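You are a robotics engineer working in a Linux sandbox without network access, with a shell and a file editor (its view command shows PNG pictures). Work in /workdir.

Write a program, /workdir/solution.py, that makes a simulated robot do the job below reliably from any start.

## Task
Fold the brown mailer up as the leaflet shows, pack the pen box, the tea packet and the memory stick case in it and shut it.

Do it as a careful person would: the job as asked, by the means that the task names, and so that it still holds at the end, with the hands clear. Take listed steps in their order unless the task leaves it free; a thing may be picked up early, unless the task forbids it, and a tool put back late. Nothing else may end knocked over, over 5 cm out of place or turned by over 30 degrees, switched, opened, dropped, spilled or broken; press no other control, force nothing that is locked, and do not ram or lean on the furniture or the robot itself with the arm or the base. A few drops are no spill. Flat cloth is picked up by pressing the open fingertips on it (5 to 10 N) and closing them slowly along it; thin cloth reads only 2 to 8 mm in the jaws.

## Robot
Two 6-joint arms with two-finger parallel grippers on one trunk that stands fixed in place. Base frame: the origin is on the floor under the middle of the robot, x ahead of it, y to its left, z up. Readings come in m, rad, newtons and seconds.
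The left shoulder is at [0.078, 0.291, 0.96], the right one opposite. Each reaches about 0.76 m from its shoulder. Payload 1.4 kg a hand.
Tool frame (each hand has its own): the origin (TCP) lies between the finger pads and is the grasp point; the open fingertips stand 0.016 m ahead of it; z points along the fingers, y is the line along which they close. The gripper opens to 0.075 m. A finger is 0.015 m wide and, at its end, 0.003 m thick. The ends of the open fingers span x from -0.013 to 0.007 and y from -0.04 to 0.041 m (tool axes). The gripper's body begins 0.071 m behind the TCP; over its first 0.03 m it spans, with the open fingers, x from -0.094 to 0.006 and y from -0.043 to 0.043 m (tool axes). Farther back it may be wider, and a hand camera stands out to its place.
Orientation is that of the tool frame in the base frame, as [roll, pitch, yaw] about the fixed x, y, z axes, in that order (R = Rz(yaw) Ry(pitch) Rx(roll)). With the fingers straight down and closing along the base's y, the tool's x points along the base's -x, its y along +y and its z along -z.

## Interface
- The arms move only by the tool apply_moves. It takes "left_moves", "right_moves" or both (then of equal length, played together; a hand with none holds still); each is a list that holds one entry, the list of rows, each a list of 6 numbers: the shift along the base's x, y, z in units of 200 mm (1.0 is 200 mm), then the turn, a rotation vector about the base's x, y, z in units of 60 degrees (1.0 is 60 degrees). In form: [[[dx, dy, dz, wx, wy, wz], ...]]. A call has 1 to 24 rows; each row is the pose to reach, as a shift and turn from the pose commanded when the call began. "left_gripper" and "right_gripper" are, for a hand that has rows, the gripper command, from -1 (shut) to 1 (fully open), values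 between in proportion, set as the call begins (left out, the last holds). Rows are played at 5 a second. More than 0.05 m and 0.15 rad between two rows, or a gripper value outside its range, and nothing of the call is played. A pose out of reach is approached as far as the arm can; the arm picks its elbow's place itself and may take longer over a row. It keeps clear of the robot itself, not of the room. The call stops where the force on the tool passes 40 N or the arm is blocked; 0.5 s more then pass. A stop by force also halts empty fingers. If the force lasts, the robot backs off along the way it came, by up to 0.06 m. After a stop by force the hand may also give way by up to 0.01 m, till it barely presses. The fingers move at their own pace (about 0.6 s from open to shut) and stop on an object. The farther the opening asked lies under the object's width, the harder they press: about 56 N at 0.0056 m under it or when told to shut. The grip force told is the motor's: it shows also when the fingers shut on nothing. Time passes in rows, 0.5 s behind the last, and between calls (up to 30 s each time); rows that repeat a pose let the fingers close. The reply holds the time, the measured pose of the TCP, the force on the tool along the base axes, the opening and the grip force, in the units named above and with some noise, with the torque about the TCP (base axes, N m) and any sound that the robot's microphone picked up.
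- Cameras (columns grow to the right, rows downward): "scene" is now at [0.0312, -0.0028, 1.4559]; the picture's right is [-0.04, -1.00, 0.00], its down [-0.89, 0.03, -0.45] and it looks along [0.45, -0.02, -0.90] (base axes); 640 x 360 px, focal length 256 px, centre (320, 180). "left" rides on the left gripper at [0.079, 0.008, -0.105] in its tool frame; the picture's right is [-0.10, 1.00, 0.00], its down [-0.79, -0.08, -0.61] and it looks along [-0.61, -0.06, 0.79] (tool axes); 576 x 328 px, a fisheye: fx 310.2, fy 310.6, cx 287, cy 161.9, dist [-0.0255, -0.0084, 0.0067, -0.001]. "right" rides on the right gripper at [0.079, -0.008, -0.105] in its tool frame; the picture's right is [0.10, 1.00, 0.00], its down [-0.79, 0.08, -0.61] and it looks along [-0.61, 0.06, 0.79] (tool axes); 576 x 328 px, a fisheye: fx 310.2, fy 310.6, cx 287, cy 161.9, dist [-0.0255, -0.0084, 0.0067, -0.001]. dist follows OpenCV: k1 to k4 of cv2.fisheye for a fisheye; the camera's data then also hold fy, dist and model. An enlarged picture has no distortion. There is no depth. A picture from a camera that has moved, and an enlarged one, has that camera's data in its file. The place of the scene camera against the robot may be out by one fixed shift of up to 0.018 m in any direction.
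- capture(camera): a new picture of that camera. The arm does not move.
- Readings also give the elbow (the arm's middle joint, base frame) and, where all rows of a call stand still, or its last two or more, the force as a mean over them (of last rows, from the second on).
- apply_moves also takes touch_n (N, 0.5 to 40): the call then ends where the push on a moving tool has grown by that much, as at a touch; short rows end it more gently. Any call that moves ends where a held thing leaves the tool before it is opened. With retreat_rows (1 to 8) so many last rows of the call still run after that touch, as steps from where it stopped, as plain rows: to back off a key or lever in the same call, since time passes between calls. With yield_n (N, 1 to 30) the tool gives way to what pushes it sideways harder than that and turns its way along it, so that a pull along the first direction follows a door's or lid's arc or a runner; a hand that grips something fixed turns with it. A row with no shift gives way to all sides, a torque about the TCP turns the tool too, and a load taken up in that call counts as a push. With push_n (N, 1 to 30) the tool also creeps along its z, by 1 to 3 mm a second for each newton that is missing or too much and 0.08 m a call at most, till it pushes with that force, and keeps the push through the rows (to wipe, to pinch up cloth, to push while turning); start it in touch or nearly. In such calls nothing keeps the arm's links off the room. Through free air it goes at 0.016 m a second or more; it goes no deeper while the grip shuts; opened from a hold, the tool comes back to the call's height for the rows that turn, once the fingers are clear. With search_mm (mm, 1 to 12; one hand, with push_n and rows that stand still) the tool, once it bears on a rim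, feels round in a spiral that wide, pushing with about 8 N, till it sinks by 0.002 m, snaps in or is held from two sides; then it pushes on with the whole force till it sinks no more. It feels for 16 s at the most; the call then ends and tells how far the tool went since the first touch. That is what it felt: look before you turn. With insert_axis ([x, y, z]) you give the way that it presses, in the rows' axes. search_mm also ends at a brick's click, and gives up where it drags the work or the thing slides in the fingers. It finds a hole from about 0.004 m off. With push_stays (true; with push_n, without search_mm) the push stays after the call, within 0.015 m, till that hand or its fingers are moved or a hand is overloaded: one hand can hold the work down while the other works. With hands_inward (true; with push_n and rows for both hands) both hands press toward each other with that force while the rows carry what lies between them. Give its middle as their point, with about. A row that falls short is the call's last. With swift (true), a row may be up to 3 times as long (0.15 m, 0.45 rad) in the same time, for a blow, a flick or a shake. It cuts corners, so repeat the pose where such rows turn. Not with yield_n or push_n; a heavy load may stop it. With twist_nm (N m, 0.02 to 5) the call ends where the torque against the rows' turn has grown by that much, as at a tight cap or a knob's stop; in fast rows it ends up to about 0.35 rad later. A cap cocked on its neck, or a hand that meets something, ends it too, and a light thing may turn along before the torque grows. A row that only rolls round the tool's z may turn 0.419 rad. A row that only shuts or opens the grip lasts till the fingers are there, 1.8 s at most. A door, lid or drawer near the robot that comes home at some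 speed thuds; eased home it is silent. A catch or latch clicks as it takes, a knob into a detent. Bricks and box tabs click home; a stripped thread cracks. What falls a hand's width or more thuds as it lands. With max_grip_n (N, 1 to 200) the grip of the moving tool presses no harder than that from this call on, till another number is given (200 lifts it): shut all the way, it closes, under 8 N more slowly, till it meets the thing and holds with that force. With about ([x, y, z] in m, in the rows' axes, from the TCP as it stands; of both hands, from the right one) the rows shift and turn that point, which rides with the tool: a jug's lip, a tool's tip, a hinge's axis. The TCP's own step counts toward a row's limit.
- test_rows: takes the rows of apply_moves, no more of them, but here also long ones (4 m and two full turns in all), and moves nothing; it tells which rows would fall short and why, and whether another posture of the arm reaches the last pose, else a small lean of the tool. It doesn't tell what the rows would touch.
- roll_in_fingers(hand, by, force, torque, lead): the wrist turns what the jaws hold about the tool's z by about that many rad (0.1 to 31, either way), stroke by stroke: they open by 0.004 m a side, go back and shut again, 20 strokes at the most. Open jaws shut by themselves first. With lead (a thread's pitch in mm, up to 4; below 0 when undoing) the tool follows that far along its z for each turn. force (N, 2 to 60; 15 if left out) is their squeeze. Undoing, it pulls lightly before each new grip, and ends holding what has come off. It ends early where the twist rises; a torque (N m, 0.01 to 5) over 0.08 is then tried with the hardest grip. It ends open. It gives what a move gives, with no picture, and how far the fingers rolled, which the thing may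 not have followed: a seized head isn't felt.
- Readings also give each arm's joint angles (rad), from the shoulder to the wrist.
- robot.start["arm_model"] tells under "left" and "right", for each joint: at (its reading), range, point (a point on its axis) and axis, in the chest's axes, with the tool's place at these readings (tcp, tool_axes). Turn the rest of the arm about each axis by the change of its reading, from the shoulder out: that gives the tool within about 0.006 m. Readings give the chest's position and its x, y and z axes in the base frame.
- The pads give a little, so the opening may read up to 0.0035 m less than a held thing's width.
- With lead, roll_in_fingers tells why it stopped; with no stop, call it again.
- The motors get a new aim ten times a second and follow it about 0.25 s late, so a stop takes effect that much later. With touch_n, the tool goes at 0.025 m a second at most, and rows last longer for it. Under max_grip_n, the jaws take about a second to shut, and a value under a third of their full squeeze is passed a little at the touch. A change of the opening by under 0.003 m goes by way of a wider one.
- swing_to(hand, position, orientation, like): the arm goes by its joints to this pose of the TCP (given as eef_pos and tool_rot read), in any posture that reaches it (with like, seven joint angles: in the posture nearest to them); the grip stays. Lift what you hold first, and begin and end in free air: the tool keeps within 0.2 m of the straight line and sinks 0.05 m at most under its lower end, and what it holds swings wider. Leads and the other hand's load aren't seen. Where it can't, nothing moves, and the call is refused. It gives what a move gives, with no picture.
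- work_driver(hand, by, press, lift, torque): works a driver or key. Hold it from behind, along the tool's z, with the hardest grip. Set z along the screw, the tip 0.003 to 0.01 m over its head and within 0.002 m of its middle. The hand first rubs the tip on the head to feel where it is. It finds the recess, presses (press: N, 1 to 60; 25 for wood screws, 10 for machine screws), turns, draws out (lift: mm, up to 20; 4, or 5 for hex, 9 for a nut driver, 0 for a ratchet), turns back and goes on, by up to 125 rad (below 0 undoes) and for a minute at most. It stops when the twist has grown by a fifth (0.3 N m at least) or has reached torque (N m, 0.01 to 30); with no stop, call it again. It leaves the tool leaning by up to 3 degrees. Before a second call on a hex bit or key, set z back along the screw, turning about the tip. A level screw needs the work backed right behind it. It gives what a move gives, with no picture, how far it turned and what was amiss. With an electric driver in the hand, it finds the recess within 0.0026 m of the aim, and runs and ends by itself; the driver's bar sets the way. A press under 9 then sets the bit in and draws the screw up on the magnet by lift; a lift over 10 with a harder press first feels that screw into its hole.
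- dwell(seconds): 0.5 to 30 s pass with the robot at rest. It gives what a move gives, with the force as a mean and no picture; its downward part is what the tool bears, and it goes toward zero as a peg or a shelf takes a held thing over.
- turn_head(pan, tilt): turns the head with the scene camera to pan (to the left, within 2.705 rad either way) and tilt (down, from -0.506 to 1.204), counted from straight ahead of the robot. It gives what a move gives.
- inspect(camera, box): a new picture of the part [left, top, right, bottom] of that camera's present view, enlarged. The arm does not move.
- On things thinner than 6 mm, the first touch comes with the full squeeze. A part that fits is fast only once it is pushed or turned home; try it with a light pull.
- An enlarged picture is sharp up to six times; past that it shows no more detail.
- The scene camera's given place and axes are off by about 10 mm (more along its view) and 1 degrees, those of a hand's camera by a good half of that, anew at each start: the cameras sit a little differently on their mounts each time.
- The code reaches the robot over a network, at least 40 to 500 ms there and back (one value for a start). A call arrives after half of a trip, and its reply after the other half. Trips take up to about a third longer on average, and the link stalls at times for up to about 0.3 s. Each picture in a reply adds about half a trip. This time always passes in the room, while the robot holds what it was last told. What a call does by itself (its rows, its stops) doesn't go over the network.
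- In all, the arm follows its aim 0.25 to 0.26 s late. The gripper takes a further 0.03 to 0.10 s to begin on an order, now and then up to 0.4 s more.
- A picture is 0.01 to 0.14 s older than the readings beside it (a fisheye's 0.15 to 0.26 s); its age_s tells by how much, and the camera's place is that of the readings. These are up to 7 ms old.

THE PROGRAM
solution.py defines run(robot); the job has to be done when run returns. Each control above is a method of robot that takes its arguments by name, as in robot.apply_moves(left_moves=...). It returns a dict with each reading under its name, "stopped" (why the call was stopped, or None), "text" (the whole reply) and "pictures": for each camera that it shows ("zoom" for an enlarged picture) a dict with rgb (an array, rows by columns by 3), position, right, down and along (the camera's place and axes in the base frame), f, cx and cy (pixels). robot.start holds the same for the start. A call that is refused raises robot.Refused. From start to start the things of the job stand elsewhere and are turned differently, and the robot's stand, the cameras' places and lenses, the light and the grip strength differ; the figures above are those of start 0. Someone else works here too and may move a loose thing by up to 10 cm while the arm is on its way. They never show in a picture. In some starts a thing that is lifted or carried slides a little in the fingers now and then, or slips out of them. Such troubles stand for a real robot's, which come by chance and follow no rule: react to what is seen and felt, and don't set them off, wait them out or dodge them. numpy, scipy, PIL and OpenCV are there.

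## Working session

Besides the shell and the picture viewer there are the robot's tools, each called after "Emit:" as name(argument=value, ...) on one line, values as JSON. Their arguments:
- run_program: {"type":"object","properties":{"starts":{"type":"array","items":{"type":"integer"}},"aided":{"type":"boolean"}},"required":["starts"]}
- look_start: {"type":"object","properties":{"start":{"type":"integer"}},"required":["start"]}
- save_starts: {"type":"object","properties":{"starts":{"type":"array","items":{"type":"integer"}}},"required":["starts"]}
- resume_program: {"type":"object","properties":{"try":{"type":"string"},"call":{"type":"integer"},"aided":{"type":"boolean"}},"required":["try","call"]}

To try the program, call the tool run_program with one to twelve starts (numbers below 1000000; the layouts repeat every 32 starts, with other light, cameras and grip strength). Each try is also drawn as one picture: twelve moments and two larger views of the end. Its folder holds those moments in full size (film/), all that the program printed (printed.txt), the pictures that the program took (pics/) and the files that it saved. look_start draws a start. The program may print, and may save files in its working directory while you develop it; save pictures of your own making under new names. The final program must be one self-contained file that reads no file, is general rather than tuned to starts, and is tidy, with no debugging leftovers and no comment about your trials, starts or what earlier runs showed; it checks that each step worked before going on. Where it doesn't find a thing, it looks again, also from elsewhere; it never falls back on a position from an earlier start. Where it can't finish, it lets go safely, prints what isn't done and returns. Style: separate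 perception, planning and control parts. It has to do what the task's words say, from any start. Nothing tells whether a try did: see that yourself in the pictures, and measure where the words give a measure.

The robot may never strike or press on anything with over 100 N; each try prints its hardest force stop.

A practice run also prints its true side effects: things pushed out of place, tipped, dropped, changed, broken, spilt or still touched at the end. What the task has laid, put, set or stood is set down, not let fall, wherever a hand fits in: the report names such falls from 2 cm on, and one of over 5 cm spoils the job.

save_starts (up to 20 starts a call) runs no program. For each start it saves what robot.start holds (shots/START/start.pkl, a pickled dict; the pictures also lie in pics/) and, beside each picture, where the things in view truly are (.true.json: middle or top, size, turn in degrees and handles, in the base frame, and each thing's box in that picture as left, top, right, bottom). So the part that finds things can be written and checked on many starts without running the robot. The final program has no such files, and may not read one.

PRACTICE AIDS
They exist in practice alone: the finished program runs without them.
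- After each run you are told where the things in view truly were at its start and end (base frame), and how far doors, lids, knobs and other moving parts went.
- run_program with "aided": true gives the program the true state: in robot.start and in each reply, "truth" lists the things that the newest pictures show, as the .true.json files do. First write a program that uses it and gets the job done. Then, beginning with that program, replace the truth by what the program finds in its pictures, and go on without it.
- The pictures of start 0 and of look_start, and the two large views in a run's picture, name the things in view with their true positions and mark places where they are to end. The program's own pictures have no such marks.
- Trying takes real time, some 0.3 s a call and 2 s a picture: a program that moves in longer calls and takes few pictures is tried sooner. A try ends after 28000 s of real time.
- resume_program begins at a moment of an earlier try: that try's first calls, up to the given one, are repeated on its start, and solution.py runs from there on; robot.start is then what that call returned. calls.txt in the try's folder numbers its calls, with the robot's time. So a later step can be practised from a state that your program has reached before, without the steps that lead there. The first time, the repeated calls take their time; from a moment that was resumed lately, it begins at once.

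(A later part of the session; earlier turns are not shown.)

```bash
cd /workdir && ls && wc -l src/*.py && cat src/a_math.py src/b_arm.py
```

```text
build.py
dev
dry.py
lg.sh
mont.py
pics
runs
shots
solution.py
src
start0
v
   98 src/a_math.py
  159 src/b_arm.py
  138 src/m_steps.py
   54 src/x_dev.py
   28 src/y_try.py
  477 total
"""Folds the roll-end mailer, packs three things in it and shuts it.

Lengths are in mm and angles in degrees, except where the robot is spoken to.
The mailer's frame lies on the table under the middle of its base: x to the
robot's right, y toward the lid, z up.
"""
import math
from collections import namedtuple

import cv2
import numpy as np
from scipy.optimize import least_squares
from scipy.spatial.transform import Rotation

LEFT, RIGHT = -1, 1
HANDS = {LEFT: "left", RIGHT: "right"}


class Failed(Exception):
    """A step of the job could not be done."""


# ---------------------------------------------------------------- geometry

def vec(*values):
    return np.array(values, float)


def unit(v):
    return np.asarray(v, float) / np.linalg.norm(v)


def sin(angle):
    return np.sin(np.radians(angle))


def cos(angle):
    return np.cos(np.radians(angle))


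def wrap(angle, period=360.0):
    return (angle + period / 2) % period - period / 2


def turn(rotation_vector):
    return Rotation.from_rotvec(np.radians(rotation_vector)).as_matrix()


def turn_of(matrix):
    return np.degrees(Rotation.from_matrix(matrix).as_rotvec())


def rx(angle):
    return turn([angle, 0, 0])


def ry(angle):
    return turn([0, angle, 0])


def rz(angle):
    return turn([0, 0, angle])


def span(first, last, step):
    """Even steps from just after first to last."""
    return np.linspace(first, last, int(math.ceil(abs(last - first) / step - 1e-9)) + 1)[1:]


class Pose(namedtuple("Pose", "p R")):
    """A place and axes."""

    def __matmul__(self, other):
        return Pose(self.p + self.R @ other.p, self.R @ other.R)

    def inverse(self):
        return Pose(-self.R.T @ self.p, self.R.T)

    def of(self, points):
        return np.asarray(points, float) @ self.R.T + self.p

    def local(self, points):
        return (np.asarray(points, float) - self.p) @ self.R

    def shifted(self, by):
        return Pose(self.p + by, self.R)

    def toward(self, other, part):
        return Pose(self.p + (other.p - self.p) * part, turn(turn_of(other.R @ self.R.T) * part) @ self.R)

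    @property
    def yaw(self):
        return math.degrees(math.atan2(self.R[1, 0], self.R[0, 0]))


SAME = Pose(np.zeros(3), np.eye(3))
UP = vec(0, 0, 1)


# ---------------------------------------------------------------- the arms

DOWN = np.diag([-1.0, 1.0, -1.0])
TIP = vec(0, 0, 16)
JOINT_LOW = vec(-2.583, -1.536, 0.035, -1.536, 0.035, -2.059)
JOINT_HIGH = vec(3.019, 2.059, 3.054, 1.536, 3.107, 2.059)
JOINT_STIFFNESS = vec(72, 72, 72, 12, 12, 10) * 1000
UPPER_ARM, FOREARM, FOREARM_BEND = 264.0, math.hypot(245, 60), math.atan2(60, 245)


def joints_for(hand, pose):
    """The joint angles (rad) of a tool pose, and how far they are from their limits."""
    wrist = pose.of([-44, 0, -166.4]) - vec(60, -300 * hand, 960)
    heading = math.atan2(wrist[1], wrist[0])
    ahead = vec(math.cos(heading), math.sin(heading), 0)
    aside = vec(-ahead[1], ahead[0], 0)
    fingers = pose.R[:, 2]
    pitch = math.atan2(-fingers[2], fingers @ ahead)
    out = wrist @ ahead - 20 - 74 * math.cos(pitch)
    height = wrist[2] + 74 * math.sin(pitch)
    spare = UPPER_ARM + FOREARM - math.hypot(out, height)
    reach = float(np.clip(math.hypot(out, height), 50, UPPER_ARM + FOREARM - 1))
    slope = math.atan2(height, out)
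    upper = slope + math.acos((UPPER_ARM ** 2 + reach ** 2 - FOREARM ** 2) / (2 * UPPER_ARM * reach))
    fore = FOREARM_BEND - slope + math.acos((FOREARM ** 2 + reach ** 2 - UPPER_ARM ** 2) / (2 * FOREARM * reach))
    cross_axis = np.cross(aside, ahead * math.cos(pitch) - UP * math.sin(pitch))
    roll = math.atan2(np.cross(pose.R[:, 0], cross_axis) @ fingers, cross_axis @ pose.R[:, 0])
    q = vec(heading * hand, math.pi / 2 - upper, fore + upper, pitch - fore,
            math.pi / 2 + math.asin(np.clip(fingers @ aside, -1, 1)), -roll * hand)
    return q, min((q - JOINT_LOW).min(), (JOINT_HIGH - q).min(), spare / 100)


def arm_at(hand, q):
    """The joints' places and axes, and the tool's pose, at these joint angles."""
    y = -300 * hand
    places = [(60, y, 920), (80, y, 960), (80, y, 1224), (325, y, 1284), (325, y, 1210), (325, y, 1210)]
    axes = [(0, 0, hand), (0, 1, 0), (0, 1, 0), (0, 1, 0), (1, 0, 0), (0, 0, -hand)]
    moved, joints = SAME, []
    for place, axis, angle in zip(places, axes, np.degrees(q) - [0, 0, 90, 90, 90, 0]):
        joints.append((moved.of(place), moved.R @ axis))
        swing = turn(vec(*axis) * angle)
        moved = moved @ Pose(place - swing @ place, swing)
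    places, axes = map(np.array, zip(*joints))
    return places, axes, moved @ Pose(vec(281, y, 1043.6), DOWN)


def pushing(hand, pose, force, tip=TIP):
    """The command that makes the soft arm rest at this pose while its tip exerts this force."""
    q, _ = joints_for(hand, pose)
    places, axes, free = arm_at(hand, q)
    bent = arm_at(hand, q + np.cross(axes, free.of(tip) - places) @ force / JOINT_STIFFNESS)[2]
    return Pose(pose.p + bent.p - free.p, bent.R @ free.R.T @ pose.R)


def exerted(hand, command, reached, tip=TIP):
    """The force at the tip that keeps the soft arm this far from its command."""
    q, _ = joints_for(hand, reached)
    places, axes, tool = arm_at(hand, q)
    weight = vec(1, 1, 1, 3, 3, 3)
    levers = np.cross(axes, tool.of(tip) - places) * weight[:, None]
    torques = JOINT_STIFFNESS * (joints_for(hand, command)[0] - q) * weight
    return np.linalg.lstsq(levers, torques, rcond=None)[0]


# ---------------------------------------------------------------- control

class Arms:
    """Moves the two hands along lists of poses and keeps the readings."""

    def __init__(self, robot):
        self.robot = robot
        self.reading = robot.start
        self.command = {hand: self.pose(hand) for hand in HANDS}

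    def pose(self, hand):
        name = HANDS[hand]
        return Pose(vec(*self.reading[name + "_eef_pos"]) * 1000,
                    Rotation.from_euler("xyz", self.reading[name + "_tool_rot"]).as_matrix())

    def opening(self, hand):
        return self.reading[HANDS[hand] + "_gripper_width"] * 1000

    def force(self, hand, tip=TIP):
        return exerted(hand, self.command[hand], self.pose(hand), tip)

    def rows(self, paths, step, swing):
        rows = {hand: [] for hand in paths}
        now = {hand: self.command[hand] for hand in paths}
        for k in range(max(map(len, paths.values()))):
            goal = {hand: path[min(k, len(path) - 1)] for hand, path in paths.items()}
            count = max(1, *(math.ceil(max(np.linalg.norm(goal[hand].p - now[hand].p) / step,
                                           np.linalg.norm(turn_of(goal[hand].R @ now[hand].R.T)) / swing))
                             for hand in paths))
            for hand in paths:
                rows[hand] += [now[hand].toward(goal[hand], i / count) for i in range(1, count + 1)]
            now = goal
        return rows

    def move(self, paths, step=35, swing=8, jaws=None, wait=0, **options):
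        """Plays the paths together; jaws gives openings in mm. Tells whether all was played."""
        jaws = jaws or {}
        paths = {hand: path if isinstance(path, list) else [path] for hand, path in paths.items()}
        paths.update({hand: [self.command[hand]] for hand in jaws if hand not in paths})
        rows = {hand: poses + poses[-1:] * wait for hand, poses in self.rows(paths, step, swing).items()}
        for hand, opening in jaws.items():
            options[HANDS[hand] + "_gripper"] = float(np.clip(opening / 37.5 - 1, -1, 1))
        for first in range(0, max(map(len, rows.values())), 24):
            for hand, poses in rows.items():
                start = self.command[hand]
                options[HANDS[hand] + "_moves"] = [[
                    [*((pose.p - start.p) / 200).tolist(), *(turn_of(pose.R @ start.R.T) / 60).tolist()]
                    for pose in poses[first:first + 24]]]
            self.reading = self.robot.apply_moves(**options)
            if self.reading["stopped"] or any("out of reach" in key for key in self.reading):
                self.command.update({hand: self.pose(hand) for hand in rows})
                return False
            self.command.update({hand: poses[first:first + 24][-1] for hand, poses in rows.items()})
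        return True

    def jaws(self, hand, opening, **options):
        return self.move({}, jaws={hand: opening}, wait=2, **options)


def held(out=0.0, back=0.0, twist=0.0):
    """Tool axes for the right hand in the mailer's frame: fingers down and closing along x, the hand
    twisted about the vertical, then leaning back toward the robot and out toward +x."""
    return ry(out) @ rx(back) @ rz(twist) @ np.array([[0.0, -1, 0], [-1, 0, 0], [0, 0, -1]])


class Side:
    """One hand at work in the mailer's frame, which is mirrored for the left hand."""

    def __init__(self, arms, hand, frame):
        self.arms, self.hand, self.frame = arms, hand, frame
        self.mirror = vec(hand, 1, 1)

    def aim(self, point, axes, force=None, tip=TIP):
        """The command that puts the tool's point tip at this point, exerting this force."""
        tip = tip * vec(1, self.hand, 1)
        R = self.frame.R @ (self.mirror[:, None] * axes * vec(1, self.hand, 1))
        pose = Pose(self.frame.of(point * self.mirror) - R @ tip, R)
        return pose if force is None else pushing(self.hand, pose, self.frame.R @ (force * self.mirror), tip)

    def place(self, tip=TIP):
        return self.frame.local(self.arms.pose(self.hand).of(tip * vec(1, self.hand, 1))) * self.mirror

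    def axes(self):
        return self.mirror[:, None] * (self.frame.R.T @ self.arms.pose(self.hand).R) * vec(1, self.hand, 1)

    def force(self, tip=TIP):
        return self.arms.force(self.hand, tip * vec(1, self.hand, 1)) @ self.frame.R * self.mirror

    def move(self, path, jaws=None, **options):
        return self.arms.move({self.hand: path}, jaws=None if jaws is None else {self.hand: jaws}, **options)

    def jaws(self, opening, **options):
        return self.arms.jaws(self.hand, opening, **options)
```

```bash
cd /workdir && cat src/m_steps.py src/x_dev.py src/y_try.py build.py dry.py lg.sh
```

```text
# ---------------------------------------------------------------- the steps

CORNER = vec(6, 0, 16)


class Job:
    def __init__(self, robot):
        self.arms = Arms(robot)
        self.frame = None

    def side(self, hand):
        return Side(self.arms, hand, self.frame)


def rest(job, hand):
    """Takes a hand up and out of the way."""
    side = job.side(hand)
    here, axes = side.place(), side.axes()
    side.move([side.aim(vec(here[0], here[1], max(here[2], 110)), axes), side.aim(vec(200, -20, 140), held(out=10))])


def pin(job, hand, x, y, axes, force=20):
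    """Presses the blank on the table with shut fingers."""
    side = job.side(hand)
    side.move([side.aim(vec(x, y, 90), axes), side.aim(vec(x, y, 15), axes)], jaws=0)
    side.move(side.aim(vec(x, y, 4), axes, vec(0, 0, -force)), step=10)
    show(side, 'pin')


def unpin(job, hand):
    side = job.side(hand)
    here, axes = side.place(), side.axes()
    side.move([side.aim(here + vec(0, 0, 5), axes), side.aim(here + vec(0, 0, 40), axes)], step=12)


Flap = namedtuple("Flap", "hinge length stiff")
EAR = Flap(92.5, 49.5, 1.6)
WALL = Flap(54.0, 70.6, 3.0)
STRIP = Flap(95.7, 146.3, 0.9)


def radial(angle):
    return vec(cos(angle), 0, sin(angle)), vec(-sin(angle), 0, cos(angle))


def pry(side, flap, y, axes, push, angle):
    """Lifts a flap by friction on its cut edge, so that it stays off the table. Returns where its hinge was felt."""
    def aim(point, force=None):
        return side.aim(point, axes, force, CORNER)

    edge = flap.hinge + flap.length
    side.move([aim(vec(edge + 12, y, 70)), aim(vec(edge + 12, y, 10))], jaws=0)
    side.move(aim(vec(edge + 12, y, 0), vec(0, 0, -3)), step=8)
    table = side.place(CORNER)[2]
    side.move(aim(vec(edge - 1, y, table), vec(-push - 0.6, 0, -2)), step=6)
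    touch = side.place(CORNER)
    show(side, 'edge %.1f' % table, CORNER)
    path = []
    for a in np.linspace(0, angle, 9):
        along, across = radial(a)
        force = -push * along + flap.stiff * np.interp(a, [0, 13], [0, 1]) * across
        path.append(aim(touch + flap.length * (along - vec(1, 0, 0)), force))
    side.move(path, step=7)
    top = side.place(CORNER)
    show(side, 'lifted', CORNER)
    truth(JOB, HANDS[side.hand])
    side.move([aim(top + vec(6, 0, 0)), aim(vec(edge + 12, y, top[2]))], step=12)
    return vec(touch[0] + 0.5 * push - 2 - flap.length, y, touch[2] + 1.5)


def swing(side, flap, hinge, axes, lean, angles, depth=12):
    """The path on which a finger that leans outward carries a flap round from below."""
    path = []
    for a in angles:
        along, across = radial(a)
        point = hinge + flap.length * along - 3.5 * across - depth * radial(max(100 - lean, a))[0]
        force = flap.stiff * (np.interp(a, [15, 50, 160], [0.3, 1.1, 1.7]) * across - np.interp(a, [30, 70], [1, 0]) * along)
        path.append(side.aim(point, axes, force))
    return path


def slip_under(side, flap, hinge, axes, reach):
    side.move([side.aim(hinge + vec(flap.length + 16, 0, 25), axes),
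               side.aim(hinge + vec(flap.length + 12, 0, 0), axes, vec(0, 0, -1.5)),
               side.aim(hinge + vec(flap.length - reach, 0, 0), axes, vec(-1.5, 0, -1))], step=8)


def fold_back_ear(job, hand):
    side = job.side(hand)
    pin(job, -hand, 25, 15, held(out=28))
    hinge = pry(side, EAR, 85, held(out=-8, back=12, twist=-14), 5, 50)
    truth(job, HANDS[hand], say='pried')
    axes = held(out=40)
    slip_under(side, EAR, hinge, axes, 10)
    path = swing(side, EAR, hinge, axes, 40, span(15, 168, 10))
    side.move(path, step=8, wait=5)
    show(side, 'peak')
    truth(job, HANDS[hand])
    side.move(path[-2:6:-1] + [side.aim(hinge + vec(25, 0, 70), axes)], step=12)
    truth(job, HANDS[hand], say='folded')
    rest(job, hand)
    unpin(job, -hand)
    rest(job, -hand)


def front_side(job):
    return Side(job.arms, RIGHT, job.frame @ Pose(np.zeros(3), rz(-90)))


def reaching(hand, point):
    """Tool axes, in the base frame, with which a hand reaches a point on the table most easily."""
    away = point[:2] - vec(60, -300 * hand)
    lean = np.interp(np.linalg.norm(away), [380, 630], [0, 42])
    return rz(math.degrees(math.atan2(away[1], away[0]))) @ ry(-lean) @ DOWN


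def slide(job, goal, press=7):
    """Drags the flat blank to the goal under two fingertips."""
    spots = {LEFT: vec(-150, 0, 3), RIGHT: vec(195, 0, 3)}

    def aim(hand, frame, lift=0, force=None):
        point = frame.of(spots[hand]) + lift * UP
        R = reaching(hand, point)
        pose = Pose(point - R @ TIP, R)
        return pose if force is None else pushing(hand, pose, force)

    start = job.frame
    job.arms.move({hand: [aim(hand, start, 100), aim(hand, start, 15)] for hand in HANDS}, jaws={LEFT: 0, RIGHT: 0})
    job.arms.move({hand: aim(hand, start, 0, -press * UP) for hand in HANDS}, step=8)
    paths = {}
    for hand in HANDS:
        way = goal.of(spots[hand]) - start.of(spots[hand])
        force = press * (0.5 * way / max(np.linalg.norm(way), 4) - UP)
        paths[hand] = [aim(hand, start.toward(goal, part), 0, force) for part in np.linspace(0, 1, 5)]
    job.arms.move(paths, step=15)
    for hand in HANDS: show(Side(job.arms, hand, goal))
    job.arms.move({hand: [aim(hand, goal, 0, -press * UP), aim(hand, goal, 60)] for hand in HANDS}, step=15)

# ================================================================ development harness
import pickle, base64, builtins, traceback, io
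np.set_printoptions(precision=1, suppress=True, linewidth=170)
def log(*a):
    if OFFLINE: builtins.print(*a); return
    with open('log.txt','a') as f: builtins.print(*a,file=f)
class Spy:
    def __init__(s,robot,n):
        s.r=robot; s.n=n; s.start=robot.start; s.Refused=robot.Refused; s.truth={}; s.last=robot.start; s.rec=[]; s.note(robot.start)
    def note(s,r):
        for t in r.get('truth') or []: s.truth[t['name'].replace('brown mailer ','')]=t
        if 'left_eef_pos' in r: s.last=r
    def __getattr__(s,name):
        def call(**k):
            r=getattr(s.r,name)(**k); s.n+=1; s.note(r)
            s.rec.append((s.n,name,{a:b for a,b in r.items() if a not in ('text','pictures')}))
            extra=[l for l in r['text'].split('\n') if l and not l.startswith(('clock','left_','right_','chest','head','left joints','right joints','truth','[{','stops so far','taken'))]
            if extra and name!='inspect': log('  !!',s.n,' | '.join(extra)[:230])
            return r
        return call
SHORT={'front wall':'FW','back wall':'BW','lid':'lid','tuck':'tuck'}
def short(k):
    k=k.replace('lid wing','wing').replace('lid tuck','tuck')
    return SHORT.get(k) or (k[0].upper()+''.join(w[0] for w in k.split()[1:]) if k.split()[0] in('left','right') else k)
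def truth(job,*cams,say=''):
    spy=job.arms.robot
    for c in cams or ('scene',): spy.capture(camera=c)
    m=spy.truth['brown mailer']
    log(f"{spy.n:4d} {say}",' '.join(f"{short(k)}={t['now']:.1f}" for k,t in spy.truth.items() if 'now' in t and abs(t['now'])>0.9),'@',[round(1000*v) for v in m['centre']],m['yaw'],m['tilt'] or '')
    return spy.truth
def true_frame(job):
    m=job.arms.robot.truth['brown mailer']
    return Pose(vec(m['centre'][0]*1000,m['centre'][1]*1000,740),rz(m['yaw']))
def show(side,say='',tip=TIP):
    log(f"{side.arms.robot.n:4d} {say} {HANDS[side.hand][0]}",side.place(tip),'F',side.force(tip),'w %.1f'%side.arms.opening(side.hand))
def run(robot):
    state=pickle.loads(base64.b64decode(STATE)) if STATE else None
    spy=Spy(robot,state['n'] if state else 0)
    job=Job(spy); globals()['JOB']=job
    if state:
        spy.truth={**state['truth'],**spy.truth}
        job.__dict__.update(eval(state['job'])); job.arms.command=eval(state['command']); job.arms.reading=state['reading']
    try:
        for name in TODO:
            log('==',name)
            eval(name,globals(),{'job':job})
            if not OFFLINE:
                with np.printoptions(precision=12,threshold=100000):
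                    st=dict(n=spy.n,truth=spy.truth,job=repr({k:v for k,v in job.__dict__.items() if k not in ('arms','eyes','robot')}),command=repr(job.arms.command),reading={k:v for k,v in job.arms.reading.items() if k not in('pictures','text','truth')})
                pickle.dump(st,open('state_%03d.pkl'%spy.n,'wb')); log('   state',spy.n)
    except Exception: log(traceback.format_exc()[-700:])
    if not OFFLINE: pickle.dump(spy.rec,open('rec.pkl','wb'))
array=np.array
def setup(job):
    job.frame=true_frame(job)
    job.arms.robot.turn_head(pan=0.2,tilt=1.15)
def upd(job,*c):
    truth(job,*c); job.frame=true_frame(job)
def place(job,x,y,yaw=-90):
    goal=Pose(vec(x,y,740),rz(yaw))
    for k in range(4):
        if np.linalg.norm(job.frame.p-goal.p)<5 and abs(job.frame.yaw-yaw)<1.5: break
        slide(job,goal); upd(job)
        if OFFLINE: job.frame=goal
    for h in HANDS: rest(job,h)

def creep(job):
    spy=job.arms.robot
    pin(job,LEFT,0,-15,held(out=33,back=-8,twist=40),22)
    side=front_side(job)
    hinge=pry(side,WALL,35,held(-8,-12,194),7.5,42)
    if truth(job,'right',say='pried').get('front wall',{'now':10})['now']<8: return
    axes=held(22,-20,170)
    slip_under(side,WALL,hinge,axes,6)
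    path=swing(side,WALL,hinge,axes,22,span(12,92,8))
    for hold in (0,5,30,90,0,0):
        side.move(path,step=8); 
        for k in range(0,hold,30): spy.dwell(seconds=min(30,hold))
        show(side); truth(job,'right',say=f'held {hold}')
        side.move(path[::-1],step=12); truth(job,'right',say='   free')
        spy.dwell(seconds=30); truth(job,'right',say='   +30')
"""build.py 'step1;step2' [run call] : dev build"""
import sys,glob,base64,os
def source(): return ''.join(open(f).read() for f in sorted(glob.glob('/workdir/src/[a-w]_*.py')))
def dev(todo,state=b'',offline=False):
    extra=''.join(open(f).read() for f in sorted(glob.glob('/workdir/src/[x-z]_*.py')))
    return source()+extra+f"\nTODO={todo!r}\nSTATE={base64.b64encode(state).decode()!r}\nOFFLINE={offline}\n"
if __name__=='__main__':
    todo=[t.strip() for t in sys.argv[1].split(';')]; state=b''
    if len(sys.argv)>2:
        d=glob.glob(f'/workdir/runs/{int(sys.argv[2]):03d}_*')[0]
        state=open(f'{d}/state_{int(sys.argv[3]):03d}.pkl','rb').read(); print('resume',os.path.basename(d),sys.argv[3])
    s=dev(todo,state); compile(s,'solution.py','exec'); open('/workdir/solution.py','w').write(s)
"""dry.py 'step;step' [x y yaw]: offline reach and clearance check"""
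import sys; sys.path.insert(0,'/workdir/dev')
import numpy as np, build, geom
from scipy.spatial.transform import Rotation as Rot
def dry(todo,x=380,y=80,yaw=-90,verbose=False):
    G={}; exec(build.dev(todo,offline=True),G)
    Pose=G['Pose']; real=G['pushing']; extra={}
    G['pushing']=lambda hand,pose,force,tip=G['TIP']: pose
    class Fake:
        Refused=RuntimeError
        def __init__(s):
            s.pose={-1:Pose(np.array([250,400,950.]),G['DOWN']),1:Pose(np.array([250,-400,950.]),G['DOWN'])}; s.w={-1:75,1:75}; s.start=s.read(); s.rows=[]
        def read(s):
            r={'stopped':None,'text':'','truth':[{'name':'brown mailer','centre':[x/1000,y/1000,.741],'yaw':yaw,'tilt':0}],'pictures':{}}
            for h,n in G['HANDS'].items():
                r[n+'_eef_pos']=s.pose[h].p/1000; r[n+'_tool_rot']=Rot.from_matrix(s.pose[h].R).as_euler('xyz'); r[n+'_gripper_width']=max(s.w[h],0)/1000
            return r
        def capture(s,**k): return s.read()
        turn_head=dwell=inspect=capture
        def apply_moves(s,**k):
            p0=dict(s.pose); N=max(len(k[n+'_moves'][0]) for n in ('left','right') if n+'_moves' in k)
            for h,n in G['HANDS'].items():
                if n+'_gripper' in k: s.w[h]=(k[n+'_gripper']+1)*37.5
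            for i in range(N):
                for h,n in G['HANDS'].items():
                    if n+'_moves' in k:
                        r=np.array(k[n+'_moves'][0][i]); s.pose[h]=Pose(p0[h].p+r[:3]*200,G['turn'](r[3:]*60)@p0[h].R)
                s.rows.append((dict(s.pose),dict(s.w),sys._getframe(2).f_back.f_lineno,where()))
            return s.read()
    def where():
        f=sys._getframe(2); out=[]
        while f:
            if f.f_code.co_name not in('move','call','jaws','run','dry','<module>','apply_moves'): out.append(f'{f.f_code.co_name}:{f.f_lineno-f.f_code.co_firstlineno}')
            f=f.f_back
        return '<'.join(out[:3])
    fake=Fake(); G['log']=(print if verbose else lambda *a: print(*a) if 'Trace' in str(a) or 'Error' in str(a) else None); G['run'](fake)
    res={}
    for k,(P,w,ln,wh) in enumerate(fake.rows):
        e=res.setdefault(wh,dict(m=9,gap=999,ax=999,plate=999,table=999))
        for h in P:
            q,m=G['joints_for'](h,P[h])
            if m<e['m']: e['m']=m; e['j']=G['HANDS'][h][0]+(str(1+int(np.argmin(np.minimum(q-G['JOINT_LOW'],G['JOINT_HIGH']-q)))) if abs(m-np.minimum(q-G['JOINT_LOW'],G['JOINT_HIGH']-q).min())<1e-9 else 'reach')
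        if k%2: continue
        A={h:geom.arm_parts(G['HANDS'][h],P[h].p/1000,P[h].R,w[h]) for h in P}
        if np.linalg.norm(P[1].p-P[-1].p)<350:
            g=geom.gap({a:b[::3] for a,b in A[1].items()},{a:b[::3] for a,b in A[-1].items()})
            if g[0]*1000<e['gap']: e['gap']=g[0]*1000; e['parts']=g[1:]
        ax={h:P[h].of([[-44,0,-t] for t in np.linspace(114,204,5)]) for h in P}
        e['ax']=min(e['ax'],np.linalg.norm(ax[1][:,None]-ax[-1][None],axis=2).min())
        for h in P:
            for n,v in A[h].items():
                if n[0]!='f' or n=='fore': e['table']=min(e['table'],v[:,2].min()*1000-740)
                d=np.hypot(np.maximum(v[:,0]-.15,0),np.maximum(abs(v[:,2]-.88)-.02,0)).min()*1000
                if n not in('fore',): e['plate']=min(e['plate'],d)
    for wh,e in res.items():
        bad=e['m']<0.15 or e['gap']<20 or e['ax']<145 or e['plate']<30 or e['table']<15
        if bad or verbose: print(f"{'**' if bad else '  '}{wh:50s} margin {e['m']:.2f} {e['j']} gap {e['gap']:.0f} {e.get('parts','')} axes {e['ax']:.0f} plate {e['plate']:.0f} table {e['table']:.0f}")
    return fake,G
if __name__=='__main__':
    todo=[t.strip() for t in sys.argv[1].split(';')]
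    poses=[tuple(map(float,a.split(','))) for a in sys.argv[2:] if a!='-v'] or [(370,80,-90),(420,50,-90)]
    for p in poses: print('POSE',p); dry(todo,*p,verbose='-v' in sys.argv)
R=$(ls -d /workdir/runs/* | tail -1); [ -n "$1" ] && R=$(ls -d /workdir/runs/$1_*); cat $R/log.txt; tail -5 $R/printed.txt
```

```bash
cd /workdir && ls start0 start0/pics dev v runs | head -150; cat dev/geom.py | head -80; ls runs/037_start9 runs/037_start9/film
```

```text
dev:
e1.py
e10.py
e11.py
e12.py
e13.py
e14.py
e15.py
e2.py
e3.py
e4.py
e5.py
e6.py
e7.py
e8.py
e9.py
fitclear.py
fitclear2.py
fitk.py
geom.py
kin0.py
lay.py
lib0.py
rect.py
t1.py
t_ik.py

runs:
003_start0
004_start1
005_start1
006_start9
007_start9
008_start9
009_start9
010_start9
011_start9
012_start30
013_start30
014_start30
015_start19
016_start9
017_start9
018_start9
019_start9
020_start29
021_start29
022_start29
023_start29
024_start30
025_start29
026_start30
027_start29
028_start9
029_start9
030_start9
031_start9
032_start9
033_start9
034_start9
035_start9
036_start9
037_start9

start0:
pics

start0/pics:
000_left.json
000_left.png
000_right.json
000_right.png
000_scene.json
000_scene.png

v:
a.png
b.png
import sys; sys.path.insert(0,'/workdir/dev')
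from lib0 import *
from builtins import print
from scipy.spatial import cKDTree
def _box(x0,x1,y0,y1,t0,t1,st=6):
    g=lambda a,b: np.linspace(a,b,max(2,int(abs(b-a)/st)+2))
    P=np.stack(np.meshgrid(g(x0,x1),g(y0,y1),g(t0,t1),indexing='ij'),-1)
    m=np.ones(P.shape[:3],bool); m[1:-1,1:-1,1:-1]=False
    return P[m]
def _cyl(a,b,r,st=7):
    a=np.array(a,float);b=np.array(b,float); F=frame(b-a,x=[0.3,0.5,0.81]); out=[]
    for t in np.linspace(0,1,int(np.linalg.norm(b-a)/st)+2):
        for rr in ([r] if 0<t<1 else np.linspace(r/3,r,3)):
            an=np.linspace(0,2*np.pi,int(2*np.pi*rr/st)+3)[:-1]
            out.append(a+(b-a)*t+rr*(np.outer(np.cos(an),F[:,0])+np.outer(np.sin(an),F[:,1])))
    return np.vstack(out)
_cache={}
def hand_parts(hand,w):
    """w opening in mm; parts in tool frame, mm"""
    key=(hand,round(w))
    if key in _cache: return _cache[key]
    parts={}
    for s,n in ((1,'f+'),(-1,'f-')):
        pts=[]
        for t in list(np.arange(0,30,2.))+list(np.arange(30,88,4.)):
            th=2+0.17*t if t<29 else 7+0.37*(t-29); x0=max(-7-0.93*t,-94)
            pts.append(_box(x0,6,s*w/2,s*(w/2+th),t,t,3 if t<30 else 5))
        parts[n]=np.unique(np.vstack(pts),axis=0)
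    parts['base']=np.vstack([_box(-94,6,s*w/2,s*(w/2+30),87,103) for s in (1,-1)])
    parts['rail']=_box(-80,-10,-43-w/2*0.6,43+w/2*0.6,95,132)
    parts['motor']=_cyl((-44,0,132),(-44,0,215),33)
    c=8*SIDE[hand]
    parts['cam']=_box(62,98,c-17,c+17,112,155)
    parts['stick']=_box(-11,79,-5,5,145,155)
    for k in parts: parts[k]=parts[k]*[1,1,-1]+[0,0,16]
    _cache[key]=parts
    return parts
def arm_parts(hand,p,R,w):
    out={k:p+v@R.T/1000 for k,v in hand_parts(hand,w).items()}
    q,m=ik(hand,p,R)
    if q is not None:
        P,A,t,_=chain(hand,q)
        out['l4']=_cyl(P[4]*1000,P[3]*1000,33,10)/1000
        out['j4']=_cyl((P[3]-A[3]*0.04)*1000,(P[3]+A[3]*0.04)*1000,33,10)/1000
        e=unit(P[3]-P[2]); out['fore']=_cyl(P[3]*1000,(P[3]-0.2*e)*1000,35,12)/1000
    return out
def gap(A,B):
    best=(1,None,None)
    for kb,vb in B.items():
        T=cKDTree(vb)
        for ka,va in A.items():
            d=T.query(va,distance_upper_bound=best[0])[0].min()
            if d<best[0]: best=(d,ka,kb)
    return best
runs/037_start9:
calls.txt
film
film.png
log.txt
pics
printed.txt
rec.pkl
solution.py
state_019.pkl
state_037.pkl
state_038.pkl
state_056.pkl
state_057.pkl
state_066.pkl

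runs/037_start9/film:
00_0s.png
01_13s.png
02_24s.png
03_29s.png
04_42s.png
05_54s.png
06_64s.png
07_75s.png
08_89s.png
09_100s.png
10_109s.png
11_117s.png
```

View /workdir/start0/pics/000_scene.png

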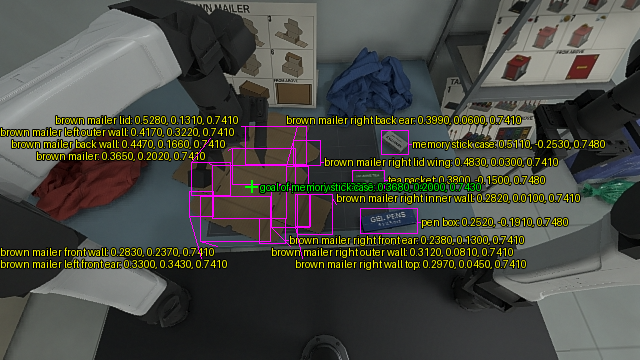

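```bash
cd /workdir && cat dev/e13.py | head -70; cat runs/026_start30/log.txt 2>/dev/null | tail -40 | cut -c1-200; sh lg.sh 037 | tail -14 | cut -c1-220
```

```text
def run(robot):
    b=Bot(robot); j=Job(b); tip=j.tip; M=j.M
    RL=frame([0.65,0,-1],x=[0,-1,0])
    b.go(left=tip([5,-20,40],RL),lg=-1,rg=-1,quiet=True)
    b.go(left=loaded('left',tip([5,-20,4],RL),[0,0,-24]),step=0.01)
    LP=b.pose('left')
    R0=rotv([-rad(3),0,0])@rotv([0,rad(25),0])@rotz(rad(15))@frame([0,0,-1],x=[1,0,0]); R1=frame([-0.45,0.3,-1],x=[1,-0.5,0])
    X=25; pt=np.array([0.006,0,0.016])
    def pose(loc,R): return (j.C+j.M@np.array(loc)/1000-j.M@R@pt,j.M@R)
    def at():
        p,Rr=b.pose('right'); return np.round(j.M.T@(p+Rr@pt-j.C)*1000,1)
    def rep(): b.cap('right'); print(at(),np.round(j.M.T@force_of('right',b.cmd['right'],b.pose('right'),pt),1)); b.angles()
    b.go(right=pose([X,-134,60],R0),quiet=True)
    b.go(right=pose([X,-134,6],R0),quiet=True)
    b.go(right=loaded('right',pose([X,-134,0],R0),[0,0,-3],pt)); z0=at()[2]; print(at())
    b.go(right=loaded('right',pose([X,-124,z0],R0),M@[0,10,-1],pt),left=loaded('left',LP,M@[0,-5,-24]),step=0.006,quiet=True); y0=at()[1]; rep()
    L=-54-y0
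    def P(a):
        c,s=np.cos(rad(a)),np.sin(rad(a))
        N=np.interp(a,[0,25,60],[10,10,4]); T=np.interp(a,[0,10,90],[1.5,3.5,4])
        return loaded('right',pose([X,-54-L*c,z0+L*s],R0),M@(-N*np.array([0,-c,s])+T*np.array([0,s,c])),pt)
    prev=0
    for a in (20,45,70,85):
        b.go(right=[P(t) for t in np.linspace(prev,a,5)],step=0.008,quiet=True); prev=a; rep()
        now=b.truth['front wall']['now']
        if now<a-25: return
    b.go(right=[pose([X,-100,60],R0),pose([X,-140,70],R0)],left=[LP,tip([5,-20,30],RL)],quiet=True); rep(); j.upd()
    b.go(left=tip([-30,32,30],RL),quiet=True)
    b.go(left=loaded('left',tip([-30,32,4],RL),[0,0,-24]),step=0.01)
    def P(a,r=58):
        c,s=np.cos(rad(a)),np.sin(rad(a))
        return loaded('right',pose([X,-54-r*c-4*s,2+r*s-4*c],R1),j.M@(np.interp(a,[30,70],[0,4])*np.array([0,s,c])),pt)
    b.go(right=pose([X,-135,35],R1),quiet=True); prev=30
    for a in (60,90,120,135,150,165,180,190):
        b.go(right=[P(t) for t in np.linspace(prev,a,4)[1:]],step=0.008,quiet=True); prev=a; rep()
    b.cap('left'); b.cap('scene')
    b.go(right=[P(t) for t in np.linspace(prev,50,8)[1:]],step=0.01)
    b.go(right=tip([X,-120,110],R1))
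    b.cap('right'); b.angles()
  !! ['stopped in row 13 (left hand): the force on the tool passed its limit at 42 N (the readings are from after the stop); the commanded pose is now the measured one']
  29.0 l p [0.3543 0.0815 0.7565] err [0. 0. 0.] [0. 0. 0.] F [0.4, 0.6, -0.3] w 0.0
[  25.1 -120.    -6.8] [-0.8  9.8 -2.7]
   ANG {'front wall': 1.0} [0.389, 0.071, 0.741] -78.0 0
[  26.  -116.8   10.3] [ 0.5 10.   1.8]
   ANG {'front wall': 14.9} [0.389, 0.071, 0.741] -78.0 0
[  26.7 -110.3   30. ] [1.1 7.6 1.2]
   ANG {'front wall': 32.6} [0.389, 0.071, 0.741] -78.0 0
[ 27.2 -88.5  53.3] [-0.3  6.6 -3.7]
   ANG {'front wall': 58.8} [0.389, 0.071, 0.741] -78.0 0
[ 27.1 -64.1  62.7] [-1.   5.5 -6.5]
   ANG {'front wall': 80.9} [0.389, 0.071, 0.741] -78.0 0
[  25.3 -140.3   68.8] [0.1 0.  0.5]
   ANG {'front wall': 39.8} [0.389, 0.071, 0.742] -78.0 0
  54.6 l p [0.3953 0.1321 0.748 ] err [ 38.1 -29.2  59.2] [-10.1  -5.8   0.9] F [-2.9, 5.2, 32.9] w 0.0
[ 22.9 -86.9  56.1] [-0.8  3.9 -1.7]
   ANG {'front wall': 61.4} [0.39, 0.071, 0.741] -78.0 0
[ 23.  -52.1  65.4] [-0.1  3.5 -1. ]
   ANG {'front wall': 91.2} [0.39, 0.071, 0.741] -78.0 0
[ 23.8 -24.   57.5] [ 0.1  2.9 -2.3]
   ANG {'front wall': 116.6} [0.39, 0.071, 0.741] -78.0 0
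[ 25.7 -15.3  45.8] [-0.   2.6 -2.7]
   ANG {'front wall': 129.1} [0.39, 0.07, 0.741] -78.0 0
[ 25.5 -10.1  40.4] [-1.1  3.8 -6.9]
   ANG {'front wall': 136.9, 'left front ear': -3.9, 'right front ear': -3.9} [0.39, 0.07, 0.741] -78.0 0
[25.4 -6.5 35.5] [ -2.6   5.2 -11.9]
   ANG {'front wall': 143.3, 'left front ear': -17.7, 'right front ear': -17.7} [0.39, 0.07, 0.741] -78.0 0
[24.6 -3.9 30.3] [ -4.1   6.3 -16.6]
   ANG {'front wall': 149.4, 'left front ear': -34.7, 'right front ear': -34.7} [0.39, 0.07, 0.741] -78.0 0
[22.8 -0.1 20. ] [ -3.8   5.  -15.9]
   ANG {'front wall': 161.0, 'left front ear': -76.3, 'right front ear': -76.3} [0.39, 0.07, 0.741] -78.0 0
  78.1 r p [0.3119 0.0317 0.8088] err [-0.7 -1.  -1.6] [-0.4  0.   0.1] F [0.8, 0.8, 0.1] w 0.0
  79.5 r p [0.2742 0.0159 0.8623] err [ 0.2  1.4 -1.8] [ 0.3 -0.2  0.1] F [-0.8, -1.9, -0.4] w 0.0
   ANG {'front wall': 91.4, 'left front ear': -39.1, 'right front ear': -39.1} [0.39, 0.07, 0.741] -78.0 0
  51  Rbe=86.5 Lbe=172.0 @ [404, 57, 741] -90.0 
  53 folded Rbe=86.4 Lbe=96.6 @ [404, 57, 741] -90.0 
   state 56
== upd(job)
  57  Rbe=84.9 Lbe=96.6 @ [404, 57, 741] -90.0 
   state 57
== creep(job)
  59 pin l [  5.4 -16.5   4. ] F [ -1.3   0.  -23. ] w 0.2
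  62 edge 2.5 r [120.4  37.9   2.7] F [-7.5 -0.5 -2.2] w 0.1
  63 lifted r [59.6 31.5 50.4] F [-0.4  0.5  0.9] w 0.1
  64  FW=2.2 Rbe=84.9 Lbe=96.6 @ [404, 57, 741] -90.0 
  !! 65 right hand out of reach, approached as far as the arm can: row 2 (row 2: the arm would meet the other arm; short by 0.005 m and 0.105 rad)
  66 pried FW=2.2 Rbe=84.9 Lbe=96.6 @ [404, 57, 741] -90.0 
   state 66
```

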